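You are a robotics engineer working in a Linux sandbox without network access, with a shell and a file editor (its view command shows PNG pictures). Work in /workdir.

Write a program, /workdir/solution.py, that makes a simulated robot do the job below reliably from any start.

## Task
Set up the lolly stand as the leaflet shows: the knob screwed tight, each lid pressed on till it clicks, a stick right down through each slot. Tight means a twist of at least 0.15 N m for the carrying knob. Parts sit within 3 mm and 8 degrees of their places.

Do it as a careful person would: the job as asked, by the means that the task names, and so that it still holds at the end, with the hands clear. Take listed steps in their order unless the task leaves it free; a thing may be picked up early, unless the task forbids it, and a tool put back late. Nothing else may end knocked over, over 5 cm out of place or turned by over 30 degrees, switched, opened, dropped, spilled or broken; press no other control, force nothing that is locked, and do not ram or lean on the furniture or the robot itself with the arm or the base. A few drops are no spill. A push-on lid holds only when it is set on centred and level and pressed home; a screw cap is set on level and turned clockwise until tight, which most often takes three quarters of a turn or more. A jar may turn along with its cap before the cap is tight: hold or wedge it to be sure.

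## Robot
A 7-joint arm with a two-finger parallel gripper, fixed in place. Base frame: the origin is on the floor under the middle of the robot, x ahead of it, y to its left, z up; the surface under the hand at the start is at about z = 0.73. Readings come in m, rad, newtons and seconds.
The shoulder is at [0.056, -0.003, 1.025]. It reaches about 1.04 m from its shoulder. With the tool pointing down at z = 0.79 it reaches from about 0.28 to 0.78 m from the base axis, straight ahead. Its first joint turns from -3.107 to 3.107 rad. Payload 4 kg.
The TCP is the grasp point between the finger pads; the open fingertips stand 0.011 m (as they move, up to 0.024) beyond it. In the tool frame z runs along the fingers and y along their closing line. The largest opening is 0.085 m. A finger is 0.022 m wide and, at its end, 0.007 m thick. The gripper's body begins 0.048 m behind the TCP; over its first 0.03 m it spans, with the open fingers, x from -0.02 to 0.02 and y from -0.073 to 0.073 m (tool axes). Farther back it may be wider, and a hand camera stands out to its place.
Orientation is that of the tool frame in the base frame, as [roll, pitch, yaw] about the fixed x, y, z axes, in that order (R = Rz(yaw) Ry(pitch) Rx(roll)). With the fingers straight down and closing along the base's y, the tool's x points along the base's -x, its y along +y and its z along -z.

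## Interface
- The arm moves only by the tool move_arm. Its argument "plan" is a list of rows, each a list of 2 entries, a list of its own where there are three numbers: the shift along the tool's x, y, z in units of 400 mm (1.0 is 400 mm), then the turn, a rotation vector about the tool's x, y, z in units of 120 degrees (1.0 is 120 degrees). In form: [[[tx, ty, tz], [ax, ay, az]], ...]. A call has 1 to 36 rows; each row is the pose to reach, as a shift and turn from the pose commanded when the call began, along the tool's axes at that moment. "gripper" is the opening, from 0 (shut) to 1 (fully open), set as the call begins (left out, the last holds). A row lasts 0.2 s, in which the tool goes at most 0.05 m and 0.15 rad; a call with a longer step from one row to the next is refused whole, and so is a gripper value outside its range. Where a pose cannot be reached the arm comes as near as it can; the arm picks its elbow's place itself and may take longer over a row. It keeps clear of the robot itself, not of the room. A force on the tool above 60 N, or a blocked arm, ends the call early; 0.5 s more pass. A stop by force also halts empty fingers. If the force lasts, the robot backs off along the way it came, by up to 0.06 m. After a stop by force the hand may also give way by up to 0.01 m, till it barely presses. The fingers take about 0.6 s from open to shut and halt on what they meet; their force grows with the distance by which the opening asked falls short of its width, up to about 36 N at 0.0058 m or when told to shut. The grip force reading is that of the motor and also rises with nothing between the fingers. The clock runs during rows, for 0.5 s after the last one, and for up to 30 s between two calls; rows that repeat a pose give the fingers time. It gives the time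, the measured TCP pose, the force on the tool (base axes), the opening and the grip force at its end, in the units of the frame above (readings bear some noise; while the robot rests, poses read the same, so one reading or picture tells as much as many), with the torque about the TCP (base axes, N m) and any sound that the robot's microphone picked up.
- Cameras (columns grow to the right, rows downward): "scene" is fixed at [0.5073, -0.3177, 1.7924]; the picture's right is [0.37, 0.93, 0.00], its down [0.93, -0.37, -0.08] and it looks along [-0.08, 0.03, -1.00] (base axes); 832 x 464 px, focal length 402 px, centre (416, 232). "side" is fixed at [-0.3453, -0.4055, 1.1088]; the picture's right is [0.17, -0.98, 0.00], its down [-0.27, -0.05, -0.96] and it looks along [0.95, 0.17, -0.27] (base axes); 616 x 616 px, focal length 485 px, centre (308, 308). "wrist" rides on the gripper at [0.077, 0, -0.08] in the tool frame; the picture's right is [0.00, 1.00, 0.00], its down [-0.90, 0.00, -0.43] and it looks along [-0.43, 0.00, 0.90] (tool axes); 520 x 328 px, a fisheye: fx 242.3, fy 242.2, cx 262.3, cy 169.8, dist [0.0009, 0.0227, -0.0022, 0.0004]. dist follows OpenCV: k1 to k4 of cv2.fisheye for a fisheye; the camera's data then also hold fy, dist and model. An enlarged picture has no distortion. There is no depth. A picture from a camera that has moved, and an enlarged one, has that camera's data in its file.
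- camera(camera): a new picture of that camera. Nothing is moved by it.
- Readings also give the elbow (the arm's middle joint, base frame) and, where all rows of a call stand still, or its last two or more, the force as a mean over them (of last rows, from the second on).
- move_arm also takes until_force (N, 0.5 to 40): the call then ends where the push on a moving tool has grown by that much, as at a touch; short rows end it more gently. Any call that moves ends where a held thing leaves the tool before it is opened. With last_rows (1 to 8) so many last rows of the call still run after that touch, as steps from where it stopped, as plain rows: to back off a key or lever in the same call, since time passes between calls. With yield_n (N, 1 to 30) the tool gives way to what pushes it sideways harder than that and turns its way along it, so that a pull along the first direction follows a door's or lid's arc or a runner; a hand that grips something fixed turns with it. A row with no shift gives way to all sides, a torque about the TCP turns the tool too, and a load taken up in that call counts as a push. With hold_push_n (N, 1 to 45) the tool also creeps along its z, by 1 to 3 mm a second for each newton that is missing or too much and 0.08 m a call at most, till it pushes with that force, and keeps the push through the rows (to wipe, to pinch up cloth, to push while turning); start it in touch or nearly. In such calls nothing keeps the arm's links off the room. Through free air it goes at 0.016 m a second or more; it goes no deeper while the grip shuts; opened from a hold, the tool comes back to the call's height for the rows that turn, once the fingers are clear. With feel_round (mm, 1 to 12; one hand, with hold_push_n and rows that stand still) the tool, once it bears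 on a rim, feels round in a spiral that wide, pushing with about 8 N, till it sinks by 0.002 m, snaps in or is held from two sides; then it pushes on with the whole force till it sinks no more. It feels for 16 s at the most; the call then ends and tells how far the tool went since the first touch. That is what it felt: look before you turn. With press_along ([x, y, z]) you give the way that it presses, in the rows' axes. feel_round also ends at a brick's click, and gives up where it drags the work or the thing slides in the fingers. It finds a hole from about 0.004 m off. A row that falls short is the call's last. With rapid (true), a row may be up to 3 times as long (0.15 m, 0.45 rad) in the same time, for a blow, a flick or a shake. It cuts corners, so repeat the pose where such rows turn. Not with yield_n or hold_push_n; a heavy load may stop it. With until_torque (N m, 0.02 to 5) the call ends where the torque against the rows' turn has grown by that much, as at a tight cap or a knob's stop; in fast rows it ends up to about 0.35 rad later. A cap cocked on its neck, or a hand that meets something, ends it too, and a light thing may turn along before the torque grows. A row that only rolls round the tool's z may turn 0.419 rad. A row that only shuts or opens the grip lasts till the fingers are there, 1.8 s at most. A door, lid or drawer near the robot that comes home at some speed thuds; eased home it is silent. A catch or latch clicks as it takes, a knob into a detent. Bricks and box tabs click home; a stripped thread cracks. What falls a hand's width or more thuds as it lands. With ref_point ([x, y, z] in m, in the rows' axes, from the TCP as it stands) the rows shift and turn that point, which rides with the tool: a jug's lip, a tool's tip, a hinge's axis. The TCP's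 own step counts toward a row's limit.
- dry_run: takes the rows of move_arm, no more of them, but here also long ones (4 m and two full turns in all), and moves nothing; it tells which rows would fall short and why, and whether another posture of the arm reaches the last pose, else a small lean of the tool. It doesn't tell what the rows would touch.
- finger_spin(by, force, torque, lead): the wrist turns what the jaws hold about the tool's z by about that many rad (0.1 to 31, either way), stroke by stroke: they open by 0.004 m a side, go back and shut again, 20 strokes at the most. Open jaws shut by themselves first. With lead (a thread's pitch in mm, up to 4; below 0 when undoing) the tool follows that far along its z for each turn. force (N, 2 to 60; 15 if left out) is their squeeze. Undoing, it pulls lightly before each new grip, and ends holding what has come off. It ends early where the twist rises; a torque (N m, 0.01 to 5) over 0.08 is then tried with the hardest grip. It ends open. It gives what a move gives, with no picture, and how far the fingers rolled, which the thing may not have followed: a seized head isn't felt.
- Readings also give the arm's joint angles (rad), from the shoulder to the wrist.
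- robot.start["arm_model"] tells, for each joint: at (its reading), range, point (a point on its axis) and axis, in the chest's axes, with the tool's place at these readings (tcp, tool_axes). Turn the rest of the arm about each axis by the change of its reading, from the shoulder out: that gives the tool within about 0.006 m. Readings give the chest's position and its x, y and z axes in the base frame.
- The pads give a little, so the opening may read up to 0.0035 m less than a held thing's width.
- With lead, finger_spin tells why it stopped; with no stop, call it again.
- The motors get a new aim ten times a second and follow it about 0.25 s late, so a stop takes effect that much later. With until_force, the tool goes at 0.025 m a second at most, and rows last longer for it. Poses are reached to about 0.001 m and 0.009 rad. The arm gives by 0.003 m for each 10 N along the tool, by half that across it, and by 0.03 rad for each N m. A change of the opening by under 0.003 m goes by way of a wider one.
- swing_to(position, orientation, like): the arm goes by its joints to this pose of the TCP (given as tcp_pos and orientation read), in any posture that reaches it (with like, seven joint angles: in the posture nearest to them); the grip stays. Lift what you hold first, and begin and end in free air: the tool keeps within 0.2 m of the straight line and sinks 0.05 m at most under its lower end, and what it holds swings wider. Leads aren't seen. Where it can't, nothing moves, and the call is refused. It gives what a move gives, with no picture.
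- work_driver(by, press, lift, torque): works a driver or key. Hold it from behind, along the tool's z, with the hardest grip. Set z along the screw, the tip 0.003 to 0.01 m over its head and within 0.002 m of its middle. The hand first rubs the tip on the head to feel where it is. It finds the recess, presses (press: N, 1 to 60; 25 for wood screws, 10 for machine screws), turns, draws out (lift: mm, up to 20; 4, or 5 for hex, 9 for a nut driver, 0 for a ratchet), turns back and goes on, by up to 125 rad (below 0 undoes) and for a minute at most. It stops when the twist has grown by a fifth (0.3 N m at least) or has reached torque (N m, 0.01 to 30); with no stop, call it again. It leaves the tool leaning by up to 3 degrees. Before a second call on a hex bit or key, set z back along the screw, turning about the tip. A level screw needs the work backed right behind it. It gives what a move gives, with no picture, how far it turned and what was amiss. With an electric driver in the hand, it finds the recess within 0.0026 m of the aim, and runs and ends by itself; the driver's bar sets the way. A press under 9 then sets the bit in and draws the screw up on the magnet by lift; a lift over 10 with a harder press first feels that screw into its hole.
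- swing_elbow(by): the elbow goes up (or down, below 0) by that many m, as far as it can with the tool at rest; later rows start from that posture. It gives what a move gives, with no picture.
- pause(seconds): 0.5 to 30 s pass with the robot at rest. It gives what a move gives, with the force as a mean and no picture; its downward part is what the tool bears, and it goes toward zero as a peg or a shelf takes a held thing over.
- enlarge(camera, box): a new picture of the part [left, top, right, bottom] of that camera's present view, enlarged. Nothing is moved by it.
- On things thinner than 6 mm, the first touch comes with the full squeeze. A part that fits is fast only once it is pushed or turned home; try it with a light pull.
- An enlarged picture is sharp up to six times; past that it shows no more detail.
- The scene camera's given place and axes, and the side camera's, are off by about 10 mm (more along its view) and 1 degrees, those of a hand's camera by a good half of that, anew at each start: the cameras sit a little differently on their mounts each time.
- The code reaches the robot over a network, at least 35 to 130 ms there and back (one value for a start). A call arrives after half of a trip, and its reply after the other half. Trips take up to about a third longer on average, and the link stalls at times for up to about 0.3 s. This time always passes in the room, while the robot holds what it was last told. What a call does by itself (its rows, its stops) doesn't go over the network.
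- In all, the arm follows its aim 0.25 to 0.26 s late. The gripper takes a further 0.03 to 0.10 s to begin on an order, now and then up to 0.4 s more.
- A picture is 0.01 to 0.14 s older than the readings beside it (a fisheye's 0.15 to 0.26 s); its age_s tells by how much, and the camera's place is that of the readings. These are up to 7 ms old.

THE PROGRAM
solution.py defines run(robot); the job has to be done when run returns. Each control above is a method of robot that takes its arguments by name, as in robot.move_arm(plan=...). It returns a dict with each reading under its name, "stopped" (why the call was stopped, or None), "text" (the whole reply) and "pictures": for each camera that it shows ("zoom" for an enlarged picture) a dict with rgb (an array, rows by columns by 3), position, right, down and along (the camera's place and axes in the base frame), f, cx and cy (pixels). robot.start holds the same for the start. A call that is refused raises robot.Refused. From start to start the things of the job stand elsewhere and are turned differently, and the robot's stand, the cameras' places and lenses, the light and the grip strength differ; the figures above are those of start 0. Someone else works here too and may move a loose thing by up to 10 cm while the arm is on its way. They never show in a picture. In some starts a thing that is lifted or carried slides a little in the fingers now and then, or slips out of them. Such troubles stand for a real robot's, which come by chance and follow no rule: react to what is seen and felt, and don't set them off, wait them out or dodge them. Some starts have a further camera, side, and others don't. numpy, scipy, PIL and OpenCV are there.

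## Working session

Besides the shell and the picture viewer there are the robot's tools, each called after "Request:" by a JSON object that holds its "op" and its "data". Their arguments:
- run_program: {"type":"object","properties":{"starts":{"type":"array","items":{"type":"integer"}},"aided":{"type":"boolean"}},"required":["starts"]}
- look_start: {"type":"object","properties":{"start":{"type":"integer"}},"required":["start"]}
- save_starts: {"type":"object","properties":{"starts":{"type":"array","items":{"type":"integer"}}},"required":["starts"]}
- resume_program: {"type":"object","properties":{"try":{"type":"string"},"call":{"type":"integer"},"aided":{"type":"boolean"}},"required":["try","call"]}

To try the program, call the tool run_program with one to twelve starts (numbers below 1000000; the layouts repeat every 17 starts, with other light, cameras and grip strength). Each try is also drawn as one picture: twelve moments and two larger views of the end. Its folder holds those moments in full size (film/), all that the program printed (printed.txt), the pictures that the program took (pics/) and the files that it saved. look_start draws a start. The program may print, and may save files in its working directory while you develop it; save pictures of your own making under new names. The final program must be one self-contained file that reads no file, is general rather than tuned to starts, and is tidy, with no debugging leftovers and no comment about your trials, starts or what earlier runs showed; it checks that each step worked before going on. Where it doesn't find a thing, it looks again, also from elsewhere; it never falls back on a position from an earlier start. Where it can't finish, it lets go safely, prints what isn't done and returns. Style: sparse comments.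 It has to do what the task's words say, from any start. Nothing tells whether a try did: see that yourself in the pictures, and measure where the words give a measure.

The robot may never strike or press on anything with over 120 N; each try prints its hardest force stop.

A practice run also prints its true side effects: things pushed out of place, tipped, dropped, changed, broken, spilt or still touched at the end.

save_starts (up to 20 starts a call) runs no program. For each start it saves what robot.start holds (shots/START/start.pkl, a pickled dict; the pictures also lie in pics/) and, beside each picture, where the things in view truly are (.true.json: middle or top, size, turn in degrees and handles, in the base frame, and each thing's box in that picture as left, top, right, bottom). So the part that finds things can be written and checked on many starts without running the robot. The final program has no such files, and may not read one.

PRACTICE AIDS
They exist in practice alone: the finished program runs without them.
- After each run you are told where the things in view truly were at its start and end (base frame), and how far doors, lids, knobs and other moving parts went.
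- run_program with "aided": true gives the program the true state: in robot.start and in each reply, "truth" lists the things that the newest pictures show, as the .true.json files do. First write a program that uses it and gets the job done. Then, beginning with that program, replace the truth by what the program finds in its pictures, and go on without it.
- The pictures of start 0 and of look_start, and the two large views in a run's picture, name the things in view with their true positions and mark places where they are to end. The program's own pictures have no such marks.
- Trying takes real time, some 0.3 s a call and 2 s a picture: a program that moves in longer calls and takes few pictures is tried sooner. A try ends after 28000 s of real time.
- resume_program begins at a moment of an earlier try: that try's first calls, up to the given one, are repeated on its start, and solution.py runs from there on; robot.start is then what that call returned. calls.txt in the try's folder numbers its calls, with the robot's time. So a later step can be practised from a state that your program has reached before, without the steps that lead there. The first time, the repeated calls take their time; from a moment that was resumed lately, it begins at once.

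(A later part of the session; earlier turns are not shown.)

```bash
cd /workdir && cat src/e_plan.py src/z_debug.py dev/build.py dev/show.sh dev/off.py
```

```text
# ---------------------------------------------------------------- planning

# width: between the pads; low: the pads' lowest corner over the part's foot; opening: to come and go with;
# turns: in how many turns it fits its seat; entry: how far over its seat it can first touch.
Handling = namedtuple('Handling', 'width low opening turns entry tilts')
TILTS = (0, .12, .25, .38, .5, .62, .75, -.15, -.3, -.45)
HANDLING = {'holder': Handling(.034, .0065, .048, 6, .037, TILTS),
            'knob': Handling(.0315, .038, .046, 48, .007, (0,)),
            'mould': Handling(.0368, .0575, .05, 48, .052, TILTS),
            'lid': Handling(.044, .002, .054, 2, .0105, TILTS),
            'stick': Handling(.002, .096, .016, 2, .083, TILTS)}
HEADINGS = np.arange(48) * np.pi / 24


class Seat:
    """A place for a part, fixed to the thing that carries it."""

    def __init__(self, kind, host, offset):
        self.kind, self.host, self.offset = kind, host, offset

    @property
    def pose(self):
        return self.host.pose @ self.offset


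def grip_on(kind, heading, tilt):
    """The tool's pose in the frame of a standing part that it holds."""
    handling, axes, bite = HANDLING[kind], attitude(heading, tilt), .008
    contact = (handling.low + bite * np.cos(tilt) + .011 * abs(np.sin(tilt))) * UP
    return frame(axes, contact - axes[:, 2] * (fingertip(handling.width) - bite))


class Planner:
    """Chooses grips and ways that the arm reaches and that keep the hand off everything else."""

    def __init__(self, arm, scene):
        self.arm, self.scene = arm, scene

    def costs(self, poses, opening, rise, *without):
        """How awkward it is to come down to each of these poses."""
        hand, columns = hand_points(opening), self.scene.columns(*without)
        columns = columns[norm(columns[:, :2] - poses[0][:2, 3]) < .2]
        costs = np.array([max(self.arm.strain(pose), self.arm.strain(raised(pose, rise))) for pose in poses])
        for k in np.flatnonzero(np.isfinite(costs)):
            points = apply(poses[k], hand)
            near = columns[columns[:, 2] > points[:, 2].min() - .02]
            low = points[points[:, 2] < near[:, 2].max(initial=0) + .02]
            gaps = np.maximum(cdist(low[:, :2], near[:, :2]) - near[:, 3], low[:, 2:] - near[:, 2])
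            gaps = np.array([gaps.min(initial=.02), self.scene.wall_gap(points) / 2])
            costs[k] += ((.004 / gaps) ** 2).sum() if gaps.min() > .001 else np.inf
        return costs

    def table(self, kind, pose, rise, *without):
        """The cost of each tilt and heading of the hand on a part at this pose."""
        handling = HANDLING[kind]
        usable = HEADINGS[::24] if kind == 'stick' else HEADINGS
        poses = [pose @ grip_on(kind, heading, tilt) for tilt in handling.tilts for heading in usable]
        table = np.full((len(handling.tilts), len(HEADINGS)), np.inf)
        table[:, ::len(HEADINGS) // len(usable)] = self.costs(poses, handling.opening, rise, *without).reshape(len(table), -1)
        return table + np.abs(handling.tilts)[:, None]

    def hardest(self, parts):
        """The part that leaves the least choice of grips; it is best taken while most seats are free."""
        choice = [np.exp(-self.table(part.kind, part.pose, .04, part)).sum() for part in parts]
        return parts[np.argmin(np.where(np.array(choice) > .3, choice, 1e3 - np.array(choice)))]

    def grip(self, part, seats):
        """The grip that serves best both to take the part and to set it into one of the seats."""
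        handling = HANDLING[part.kind]
        setting = np.min([self.table(part.kind, seat.pose, handling.entry + .04, part) for seat in seats], 0)
        setting = np.min([np.roll(setting, k, 1) for k in range(0, len(HEADINGS), len(HEADINGS) // handling.turns)], 0)
        total = self.table(part.kind, part.pose, .04, part) + setting
        tilt, heading = np.unravel_index(total.argmin(), total.shape)
        log('grip', part.kind, part.origin, 'tilt', handling.tilts[tilt], 'heading', wrap(part.yaw + HEADINGS[heading]), 'cost', total.min(), setting[tilt, heading])  #D
        if np.isinf(total.min()):
            raise Unfinished(f'there is no room to take the {part.kind} to its place')
        return grip_on(part.kind, HEADINGS[heading], handling.tilts[tilt])

    def seat(self, part, in_hand, seats):
        """The seat, and the turn in it, that the held part is best set into."""
        handling = HANDLING[part.kind]
        turns = [upright((0, 0, 0), yaw) for yaw in np.arange(handling.turns) * 2 * np.pi / handling.turns]
        costs = np.array([self.costs([seat.pose @ by @ inv(in_hand) for by in turns], handling.opening,
                                     handling.entry + .03, part) for seat in seats])
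        log('seat costs', costs.min(1))  #D
        if np.isinf(costs.min()):
            return None, None
        which, by = np.unravel_index(costs.argmin(), costs.shape)
        return seats[which], turns[by]

    def inland(self, pose):
        """The pose, moved off the walls so far that the hand can turn."""
        for wall in self.scene.walls:
            ends = apply(inv(wall) @ pose, np.array([(0, 0, 0), (0, 0, -WRIST_TO_TCP)]))[:, 0]
            pose = frame(origin=-wall[:3, 0] * max((ends + (.14, .08)).max(), 0)) @ pose
        return pose

    def way(self, goal, opening, held=None):
        """Goals that lead up, across at a height that clears everything, and down to the goal."""
        start, scene = self.arm.pose, self.scene
        points, columns = hand_points(opening), scene.columns(held)
        if held:
            points = np.vstack([points, apply(inv(start), held.outline())])
        height = max(start[2, 3], goal[2, 3])
        if norm(goal[:2, 3] - start[:2, 3]) > .04:
            height = max(height, *(pose[2, 3] + scene.table + .09 - apply(pose, points)[:, 2].min() for pose in (start, goal)))
        least_gap = min(.04, *(scene.wall_gap(apply(pose, points)) - .003 for pose in (start, goal)))
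        detour = False
        for _ in range(5):
            ends = [raised(pose, height - pose[2, 3]) for pose in (start, goal)]
            way = [ends[0], *(map(self.inland, ends) if detour else []), ends[1]]
            swept = np.array([apply(pose, points) for pose in self.arm.path(way, .015) or [start]])
            if not detour and scene.wall_gap(swept) < least_gap:
                detour = True
                continue
            swept = swept[len(self.arm.path(way[:1], .015)):].reshape(-1, 3)
            swept = swept[swept[:, 2] < columns[:, 2].max(initial=0) + .018]
            near = cdist(swept[:, :2], columns[:, :2]) < columns[:, 3] + .012
            lift = np.max((columns[:, 2] + .018 - swept[:, 2:])[near], initial=0)
            if lift < .002:
                break
            height += lift
        return [*way, goal]


import pickle, traceback, time
np.set_printoptions(precision=4, suppress=True, linewidth=220, legacy='1.25')
_D = dict(f=None, t=0, snaps=[], truth=[], n=0)
def log(*a):
    if _D['f'] is None: _D['f'] = open('debug.txt', 'w', buffering=1)
    print('%3d %6.1f' % (_D['n'], _D['t']), *[round(float(x), 4) if isinstance(x, (float, np.floating)) else x for x in a], file=_D['f'])
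def trace(arm, n, options):
    r = arm.reply
    skip = ('stopped','text','time','tcp_pos','orientation','ft_force','moment','width','grasp_force','joint angles','elbow','chest position','chest axes','truth','pictures',"joints allow a turn about the tool's z of")
    log('    .', n, options, np.array(r['tcp_pos']), 'd', np.round((r['tcp_pos'] - arm.pose[:3, 3]) * 1e3, 1), 'F', r['ft_force'], 'M', r['moment'][2], 'w', r['width'], 'j', np.round(r['joint angles'], 1), (r['stopped'] or '')[:150], {k: v for k, v in r.items() if k not in skip and not k.startswith('stopped')} or '')
def change(a, b, about=None):
    R = np.eye(3) if about is None else about[:3, :3]
    return 'shift %s turn %s' % (np.round((b[:3, 3] - a[:3, 3]) @ R * 1e3, 1), np.round(np.degrees(rotvec(b[:3, :3] @ a[:3, :3].T) @ R), 1))
def snap(job, view):
    T = job.scene.things
    _D['snaps'].append(dict(n=_D['n'], error=job.scene.error.copy(), table=job.scene.table, width=view.width, things=[(t.kind, t.pose.copy()) for t in T],
        stand=[T.index(t) for t in job.stand], held=T.index(job.held) if job.held else None, truth=_D['truth'], walls=job.scene.walls, clutter=job.scene.clutter, leaflet=job.scene.leaflet))
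def compare(job, *things):
    names = dict(base='base', holder='holder', knob='knob', mould='lolly mould', lid='lid', stick='stick', rack='rack')
    for t in things:
        c = [x for x in _D['truth'] if names[t.kind] in x['name']]
        m = t.ball()[0]
        if c:
            x = min(c, key=lambda x: norm(m - x['centre']))
            if norm(m - x['centre']) < .03:
                per = dict(base=60, holder=60, lid=180, stick=180).get(t.kind)
                log('   vs truth', t.kind, np.round((m - x['centre']) * 1e3, 1), 'yaw', round(wrap(np.degrees(t.yaw) - x['yaw'], per), 1) if per else '', 'tilt', round(np.degrees(lean(t.pose)), 1), x['tilt'])
class _Robot:
    def __init__(s, robot): s.r, s.start, s.Refused = robot, robot.start, robot.Refused
    def __getattr__(s, name):
        def call(**kw):
            r = getattr(s.r, name)(**kw); _D['n'] += 1; _D['t'] = r.get('time', _D['t'])
            if r.get('truth') and r.get('pictures'): _D['truth'] = r['truth']
            return r
        return call
_run = run
def run(robot):
    try: _run(_Robot(robot))
    except Exception:
        log(traceback.format_exc()); print(traceback.format_exc()[-300:])
    finally:
        pickle.dump(_D['snaps'], open('snaps.pkl', 'wb')); log('cpu', time.process_time())
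import glob,sys
final=len(sys.argv)>1
s=''.join(open(f).read() for f in sorted(glob.glob('/workdir/src/[a-y]_*.py')))
if final: s=''.join(l for l in s.splitlines(True) if not l.rstrip().endswith('#D'))
else: s+=open('/workdir/src/z_debug.py').read()
open('/workdir/solution.py','w').write(s); compile(s,'s','exec'); print(len(s.splitlines()),'lines')
#!/bin/bash
# show.sh run from to [t]  : debug lines between call numbers; t keeps traces
awk -v a=$2 -v b=$3 '$1>=a && $1<=b' runs/$1/debug.txt | sed -E "s/\{'mean force[^]]*\](, )?\}?//; s/stopped in row ([0-9]+): (.{0,50}).*/STOP\1 \2/; s/ +/ /g" | ( [ "$4" = t ] && cat || grep -v ' \. ' ) | cut -c1-230
import sys,glob,json,pickle,time,re,numpy as np
np.set_printoptions(precision=4,suppress=True,linewidth=200)
from PIL import Image
VERB=[True]
def log(*a):
    if VERB[0]: print(*a)
for f in sorted(glob.glob('/workdir/src/[a-y]_*.py')): exec(compile(open(f).read(),f,'exec'))
def truth(s):
    return json.load(open(f'/workdir/shots/{s%17}/pics/000_scene.true.json'))['things']
def load(f):
    p=json.load(open(f[:-4]+'.json')); p['rgb']=np.array(Image.open(f).convert('RGB')); return p
def overlay(view,things,others=None,scale=1):
    im=cv2.resize(view.raw,None,fx=scale,fy=scale,interpolation=cv2.INTER_CUBIC)
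    for t in things:
        e=Edges(view,t,things if others is None else others,.0015)
        for p,ok in zip(view.project(e.points),e.agreeing()):
            cv2.circle(im,tuple((((p+.5)*scale-.5)*16).astype(int)),16,(0,0,255) if ok else (255,0,0),-1,cv2.LINE_AA,4)
    return im
def sheet(ims,cols,out='/workdir/pics/a.png'):
    H=max(i.shape[0] for i in ims); W=max(i.shape[1] for i in ims)
    ims=[np.pad(i,((0,H-i.shape[0]),(0,W-i.shape[1]),(0,0))) for i in ims]
    while len(ims)%cols: ims.append(ims[0]*0)
    Image.fromarray(np.vstack([np.hstack(ims[j:j+cols]) for j in range(0,len(ims),cols)])).save(out)
class Run:
    def __init__(s,d):
        s.d=d=(glob.glob(f'/workdir/runs/{d}') or glob.glob(f'/workdir/runs/{d}*'))[0]; s.snaps=pickle.load(open(d+'/snaps.pkl','rb'))
        s.files=sorted([f for f in glob.glob(d+'/pics/*.png') if not f.split('/')[-1].startswith('000') and 'scene' not in f and 'side' not in f],key=lambda f:int(f.split('/')[-1].split('_')[0]))
    def index(s,n): return [k for k,x in enumerate(s.snaps) if x['n']==n][0]
    def at(s,n):
        k=s.index(n); x=s.snaps[k]; sc=Scene(); sc.error[:]=x['error']; sc.table=x['table']; sc.things=[Thing(a,b.copy()) for a,b in x['things']]
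        sc.walls,sc.clutter,sc.leaflet=x['walls'],x['clutter'],x['leaflet']; sc.stand=[sc.things[i] for i in x['stand']]; sc.held=None if x['held'] is None else sc.things[x['held']]; sc.truth=x['truth']
        return sc,View(load(s.files[k]),sc.error,x['width'])
    def views(s,error,a=0,b=None): return [View(load(f),error,x['width']) for f,x in list(zip(s.files,s.snaps))[a:b]]
```

```bash
cd /workdir && cat src/f_job.py
```

```text
# ---------------------------------------------------------------- the job

STEPS = ('holder', 'knob', 'mould', 'lid', 'stick')
COUNT = {'lid': 6, 'knob': 1, 'mould': 6}
# Heights of seated parts over the table, and of the knob where it first meets its thread.
SEATED = {'holder': .0565, 'knob': .0785, 'mould': .0085, 'lid': .073, 'stick': .012}
THREAD_START = .0868
IN_FINGERS = np.array([.004, 1e-4, .004, 1e-3, .1, 1e-3])


def apart(one, other, shift, angle):
    return norm(one[:3, 3] - other[:3, 3]) > shift or norm(rotvec(one[:3, :3].T @ other[:3, :3])) > angle


class Job:
    def __init__(self, robot):
        self.robot, self.arm, self.scene = robot, Arm(robot), Scene()
        self.planner = Planner(self.arm, self.scene)
        self.stand = []
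        self.held = self.in_hand = self.source = None
        self.rack = self.centre = None

    def loose(self, kind):
        return [thing for thing in self.scene.things if thing.kind == kind and thing not in self.stand]

    def fitted(self, kind):
        return [thing for thing in self.stand if thing.kind == kind]

    def outward(self, place):
        return bearing(place - self.arm.shoulder)

    # ------------------------------------------------------------ moving and looking

    def carry_along(self):
        if self.held:
            self.held.pose = self.arm.pose @ self.in_hand

    def travel(self, goal, opening=None):
        self.carry_along()
        options = {} if opening is None else {'gripper': opening / .085}
        self.arm.move(*self.planner.way(goal, max(self.arm.width, opening or 0), self.held), **options)
        self.arm.raise_elbow()

    def look(self, *balls):
        view = self.arm.look(self.scene.error, *balls)
        self.carry_along()
        snap(self, view)  #D
        return view

    def stand_off(self, place, height, heading=None, tilt=None):
        """Brings the camera to a height over a place."""
        reach = norm((place - self.arm.shoulder)[:2])
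        place = place + level(self.outward(place)) * max(.34 - reach, 0)
        axes = attitude(self.outward(place) if heading is None else heading,
                        np.clip(reach - .05, .25, .7) if tilt is None else tilt)
        self.travel(self.planner.inland(frame(axes, [*place[:2], self.scene.table + height] - axes @ MOUNT[:3, 3])))

    def views_round(self, centre, spread, height, side=1):
        """One view after another, from places round a centre."""
        for ahead, aside in ((-1, 1), (-1, -1), (.7, 1), (0, -1), (-1.3, 0), (0, 1.6), (1, 0), (0, 0)):
            self.stand_off(apply(upright(centre, self.outward(centre)), spread * np.array([ahead, aside * side, 0])), height)
            yield self.look()

    # ------------------------------------------------------------ finding things

    def rough_middles(self):
        picture = self.robot.start['pictures']['scene']
        for swing in (.5, -1., 0.):
            middles = self.scene.rough_middles(picture)
            if all(middle is not None for middle in middles):
                return middles
            self.arm.move(upright((0, 0, 0), -swing * np.sign(self.arm.pose[1, 3]) / 2) @ self.arm.pose)
            picture = self.robot.camera(camera='scene')['pictures']['scene']
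        raise Unfinished('the parts are nowhere to be seen')

    def calibrate(self, first):
        """Views the holder from all sides to learn how the camera sits and how high the table is."""
        scene, outward = self.scene, self.outward(self.centre)
        holder, views = scene.sight_holder(first, self.centre), self.views_round(self.centre, .1, .4)
        while not holder and (view := next(views, None)):
            holder = scene.sight_holder(view, self.centre)
        if not holder:
            raise Unfinished('the ring holder is nowhere to be seen')
        wide, close = [first], []
        for share in (.3, .4):
            place = self.centre + share * (holder.origin - self.centre) - .03 * level(outward)
            toward = wrap(bearing(holder.origin - place) - outward)
            for height, back, tilt in ((.35, 0, .7), (.33, 1.57, .3), (.31, min(3.1, abs(toward) + 2.4), -.1)):
                self.stand_off(place, height, outward + toward - back * np.sign(toward), tilt)
                wide.append(self.look())
                close.append(self.look(holder.ball()))
            if found := scene.calibrate_roughly(wide, self.centre):
                scene.things.append(found)
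                scene.calibrate(wide + close, [found])
                return wide
        raise Unfinished('the ring holder cannot be made out')

    def survey(self):
        arm, scene = self.arm, self.scene
        green, pink = self.rough_middles()
        self.centre = centre = (green + pink) / 2
        outward = self.outward(centre)
        arm.move(frame(arm.pose[:3, :3], centre - .1 * level(outward) + .31 * UP))
        self.stand_off(centre, .42, outward, .5)
        views = self.calibrate(self.look())
        scene.find_bounds(views, centre, outward)
        for count, view in enumerate(self.views_round(centre, .16, .36, np.sign(wrap(self.outward(green) - outward)))):
            views.append(view)
            if count < 2:
                continue
            for kind, number in COUNT.items():
                if missing := number - len(self.loose(kind)):
                    scene.things += scene.find_standing(kind, views, centre)[:missing]
            for kind, find in (('base', scene.find_base), ('rack', scene.find_rack)):
                if not self.loose(kind):
                    scene.things += filter(None, [find(views, centre)])
            missing = [kind for kind, number in {'base': 1, 'rack': 1, **COUNT}.items() if len(self.loose(kind)) < number]
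            log('missing', missing)  #D
            if not missing:
                break
        if not self.loose('base') or not self.loose('rack'):
            raise Unfinished(f'not found: {", ".join(missing)}')
        self.stand, (self.rack,) = self.loose('base'), self.loose('rack')
        scene.things += [Thing('stick', self.rack.pose @ upright(slot + .008 * UP)) for slot in SLOTS]
        compare(self, *scene.things)  #D

    def search(self, kind, wanted, near):
        """Looks for parts that are not where they were, first near by and then all over the table."""
        scene, views = self.scene, []
        for centre, spread, height, half in ((near, .06, .3, .25), (self.centre, .16, .36, .55)):
            for view in self.views_round(centre, spread, height):
                views = views[-3:] + [view]
                if len(views) < 2:
                    continue
                if kind == 'holder':
                    holder = scene.find_holder(view, centre)
                    found = [holder] if holder and fit(views, [holder], scene.things) > .4 else []
                else:
                    found = scene.find_standing(kind, views, centre, half)
                scene.things += found[:wanted - len(self.loose(kind))]
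                if len(self.loose(kind)) == wanted:
                    return
        if not self.loose(kind):
            raise Unfinished(f'a {kind} is nowhere to be seen standing')

    def locate(self, part):
        """Looks closely at a loose part. Returns whether it is still about where it was."""
        group = [self.rack, *self.loose('stick')] if part.kind == 'stick' else [part]
        view = self.look(group[0].ball())
        before = part.pose  #D
        share = fit([view], group, self.scene.things, .008)
        if part.kind == 'lid':
            sure = best_yaw([view], part, SLOT_EDGES, np.radians(np.arange(-90, 90, 2)))
            log('slot', sure)  #D
        log('located', part.kind, 'share %.2f' % share, change(before, part.pose))  #D
        compare(self, part)  #D
        return share > (.15 if part.kind == 'stick' else .45)

    def view_stand(self):
        """Measures the stand from straight above, with the turn of the post or of the holder on it."""
        base, scene = self.stand[0], self.scene
        self.stand_off(base.origin, .27, tilt=.5)
        view = self.look((base.origin + .04 * UP, .1))
        share = fit([view], [base], scene.things, .008)
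        for holder in self.fitted('holder'):
            found = scene.find_holder(view, base.origin, SEATED['holder'])
            holder.pose = upright(base.origin + SEATED['holder'] * UP, found.yaw if found else holder.yaw)
            share = fit([view], self.stand, scene.things)
        if not self.fitted('holder'):
            view = self.look((base.origin + .075 * UP, .015))
            share = fit([view], [base], [], .003)
            sure = best_yaw([view], base, POST_EDGES, np.radians(np.arange(-30, 30, 1.5)))
            log('post', sure)  #D
        log('stand share', share)  #D
        compare(self, *self.stand)  #D

    # ------------------------------------------------------------ handling a part

    def pick(self, part, seats):
        arm, handling = self.arm, HANDLING[part.kind]
        for _ in range(4):
            planned = part.pose @ (grip := self.planner.grip(part, seats))
            self.travel(raised(planned, .03), handling.opening)
            if not self.locate(part):
                self.lose(part)
            if not apart(planned, part.pose @ grip, .006, .1):
                break
        if apart(planned, part.pose @ grip, .003, .05):
            arm.move(raised(part.pose @ grip, .03))
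        if arm.feel(part.pose @ grip, 5, .008):
            raise Setback(f'the fingers met something on their way to the {part.kind}')
        arm.run([arm.pose])
        if not self.locate(part) or apart(arm.pose, part.pose @ grip, .005, .15):
            raise Setback(f'the {part.kind} is not between the fingers')
        arm.grip(0)
        log('gripped', arm.width)  #D
        if not -.0045 < arm.width - handling.width < .003 or arm.width < .001:
            arm.grip(handling.opening)
            raise Setback(f'the fingers have not closed on the {part.kind}')
        self.held, self.source, self.in_hand = part, part.pose, inv(arm.pose) @ part.pose
        self.in_hand[1, 3] = 0

    def lose(self, part):
        self.scene.things.remove(part)
        self.source = part.pose
        raise Setback(f'the {part.kind} is not where it was')

    def check_grip(self, view):
        """Notices if the held part has slid in the fingers."""
        part, expected = self.held, self.held.pose
        share = fit([view], [part], [], .005, IN_FINGERS, view.tool)
        log('in hand', part.kind, 'share %.2f' % share, change(expected, part.pose, view.tool))  #D
        compare(self, Thing(part.kind, expected), part)  #D
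        if part.kind != 'stick' and share > .4 and apart(expected, part.pose, .002, .06):
            self.in_hand = inv(view.tool) @ part.pose
            log('SLID')  #D
        self.carry_along()

    def check_stand(self, view, host):
        before = host.pose  #D
        share = fit([view], self.stand, self.scene.things)
        log('stand', 'share %.2f' % share, change(before, host.pose))  #D
        if host.kind in ('mould', 'lid'):
            before = host.pose
            share = fit([view], [host], self.scene.things, .002, STANDING / 10)
            log('host', host.kind, 'share %.2f' % share, change(before, host.pose))  #D
            if share < .5:
                host.pose = before
        compare(self, host)  #D

    def place(self, seats):
        """Sets the held part into one of the seats and lets go. Returns that seat."""
        arm, part, handling = self.arm, self.held, HANDLING[self.held.kind]
        for _ in range(3):
            seat, by = self.planner.seat(part, self.in_hand, seats)
            if seat is None:
                self.put_back()
                raise Setback(f'the {part.kind} cannot be set in as it is held')
            planned = seat.pose @ by @ inv(self.in_hand)
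            self.travel(raised(planned, handling.entry + .03))
            self.carry_along()
            view = self.look(part.ball(), (seat.pose[:3, 3] + handling.entry * UP, .06 if part.kind == 'knob' else .035))
            self.check_grip(view)
            self.check_stand(view, seat.host)
            goal = seat.pose @ by @ inv(self.in_hand)
            if not apart(planned, goal, .005, .08):
                break
        arm.move(raised(goal, handling.entry + .006), step=.01)
        touched = arm.feel(raised(goal, -.005), 4)
        log('touch', touched, (arm.pose[:3, 3] - goal[:3, 3]) * 1e3)  #D
        if part.kind == 'lid':
            self.press_home(goal)
        elif not touched or arm.pose[2, 3] - goal[2, 3] > .004:
            raise Setback(f'the {part.kind} has not gone down into its seat')
        if part.kind == 'knob':
            self.held = None
            self.screw_tight()
        arm.grip(handling.opening)
        self.held, part.pose = None, seat.pose @ by
        if part.kind == 'knob':
            part.pose = raised(part.pose, SEATED['knob'] - THREAD_START)
        self.stand.append(part)
        return seat

    def press_home(self, goal):
        arm = self.arm
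        for force in (0, 8, 16, 28):
            if force:
                arm.feel(raised(arm.pose, -max(arm.pose[2, 3] - goal[2, 3], 0) - .001 * force - .003), force, .002)
                log('press', force, (arm.pose[:3, 3] - goal[:3, 3]) * 1e3)  #D
            if 'snap' in str(arm.reply.get('heard')):
                return
        raise Setback('the lid has not clicked')

    def screw_tight(self):
        arm = self.arm
        for _ in range(12):
            arm.reply = self.robot.finger_spin(by=20, force=15, torque=.06, lead=1.25)
            arm.pose = arm.measured()
            trace(arm, 'spin', {})  #D
            if arm.reply['stopped'] and abs(arm.reply['fingers rolled']) < 3 and self.tighten():
                return
        raise Unfinished('the knob does not get tight')

    def tighten(self):
        """Twists the knob while pressing on it, so that the stand cannot turn. Returns whether it is tight."""
        arm, place = self.arm, self.arm.pose[:3, 3]
        arm.move(frame(attitude(self.outward(place) + .5, 0), place), gripper=HANDLING['knob'].opening / .085)
        idle = arm.reply['moment'][2]
        arm.grip(0)
        idle = (idle + arm.reply['moment'][2]) / 2
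        arm.run([arm.pose] * 6, hold_push_n=20)
        twists = []
        if any(arm.run([arm.pose @ upright((0, 0, 0), .012 * k) for k in range(1, 37)], hold_push_n=20, until_torque=.2)
               for _ in range(3)):
            while len(twists) < 20 and min(twists[-2:], default=0) < .26:
                arm.run([arm.pose @ upright((0, 0, 0), .005)] * 3, hold_push_n=20)
                twists.append(arm.reply['moment'][2] - idle)
        log('twists', twists)  #D
        arm.relax()
        return min(twists[-2:], default=0) >= .26

    def confirm(self, part):
        """Backs off a part that has been let go and looks at how it sits."""
        self.arm.move(raised(self.arm.pose, .035))
        view, expected = self.look(part.ball()), part.pose
        share = fit([view], [part], self.scene.things, .003)
        if part.kind == 'lid':
            best_yaw([view], part, SLOT_EDGES, np.radians(np.arange(-90, 90, 2)))
        log('seated', part.kind, 'share %.2f' % share, change(expected, part.pose))  #D
        compare(self, part)  #D
        if share < .45 or part.kind == 'stick':
            part.pose = expected

    def put_back(self):
        """Stands the held part where it was taken from."""
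        part, handling = self.held, HANDLING[self.held.kind]
        goal = self.source @ inv(self.in_hand)
        self.travel(raised(goal, .05))
        self.arm.feel(raised(goal, -.004), 4)
        self.carry_along()
        self.arm.grip(handling.opening)
        self.held, part.pose = None, self.source
        self.arm.move(raised(self.arm.pose, .04))

    def regroup(self):
        """After a mishap: backs off upward, and finds out whether a part is still held."""
        arm, part = self.arm, self.held
        if part and arm.width < max(HANDLING[part.kind].width - .008, .001):
            self.carry_along()
            self.scene.things.remove(part)
            self.held, self.source = None, part.pose
            log('DROPPED', part.origin)  #D
        arm.move(raised(arm.pose, HANDLING[self.held.kind].entry + .02 if self.held else .04))

    # ------------------------------------------------------------ the leaflet's steps

    def seats(self, kind):
        base = self.stand[0]
        if kind == 'holder':
            return [Seat(kind, base, upright(SEATED[kind] * UP))]
        if kind == 'knob':
            return [Seat(kind, base, upright(THREAD_START * UP))]
        if kind == 'mould':
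            holder = self.fitted('holder')[0]
            return [Seat(kind, holder, upright(ring + (SEATED[kind] - SEATED['holder']) * UP)) for ring in RINGS]
        hosts = self.fitted('mould' if kind == 'lid' else 'lid')
        # The leaflet shows all slots parallel, along a pair of spokes.
        outward = self.outward(base.origin)
        slots = outward + wrap(self.fitted('holder')[0].yaw - outward, np.pi / 3)
        return [Seat(kind, host, upright((SEATED[kind] - SEATED[host.kind]) * UP, (slots - host.yaw) * (kind == 'lid')))
                for host in hosts]

    def assemble(self, kind):
        if kind in ('holder', 'knob', 'mould'):
            self.view_stand()
        seats, setbacks = self.seats(kind), 0
        while seats:
            try:
                if not self.held:
                    if len(self.loose(kind)) < len(seats) and kind != 'stick':
                        self.search(kind, len(seats), self.centre if self.source is None else self.source[:3, 3])
                    if not self.loose(kind):
                        raise Unfinished(f'no {kind} is left')
                    self.pick(self.planner.hardest(self.loose(kind)), seats)
                seats.remove(self.place(seats))
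                self.confirm(self.stand[-1])
            except Setback as setback:
                log('SETBACK', setback)  #D
                setbacks += 1
                if setbacks > 8:
                    raise Unfinished(setback) from None
                self.regroup()

    def withdraw(self):
        if self.held:
            self.put_back()
        self.arm.move(raised(self.arm.pose, max(self.scene.table + .25 - self.arm.pose[2, 3], 0)))

    def left_to_do(self):
        counts = {kind: (1 if kind in STEPS[:2] else 6) - len(self.fitted(kind)) for kind in STEPS}
        return ', '.join(f'{count} x {kind}' for kind, count in counts.items() if count)


def run(robot):
    job = Job(robot)
    try:
        job.survey()
        for kind in STEPS:
            job.assemble(kind)
    except (Unfinished, Setback, robot.Refused) as reason:
        print(f'Stopped: {reason}.')
    try:
        job.withdraw()
    except (Setback, robot.Refused) as reason:
        print(f'Could not clear the hand away: {reason}.')
    print(f'Not fitted: {job.left_to_do()}.' if job.left_to_do() else 'The lolly stand is set up.')
```

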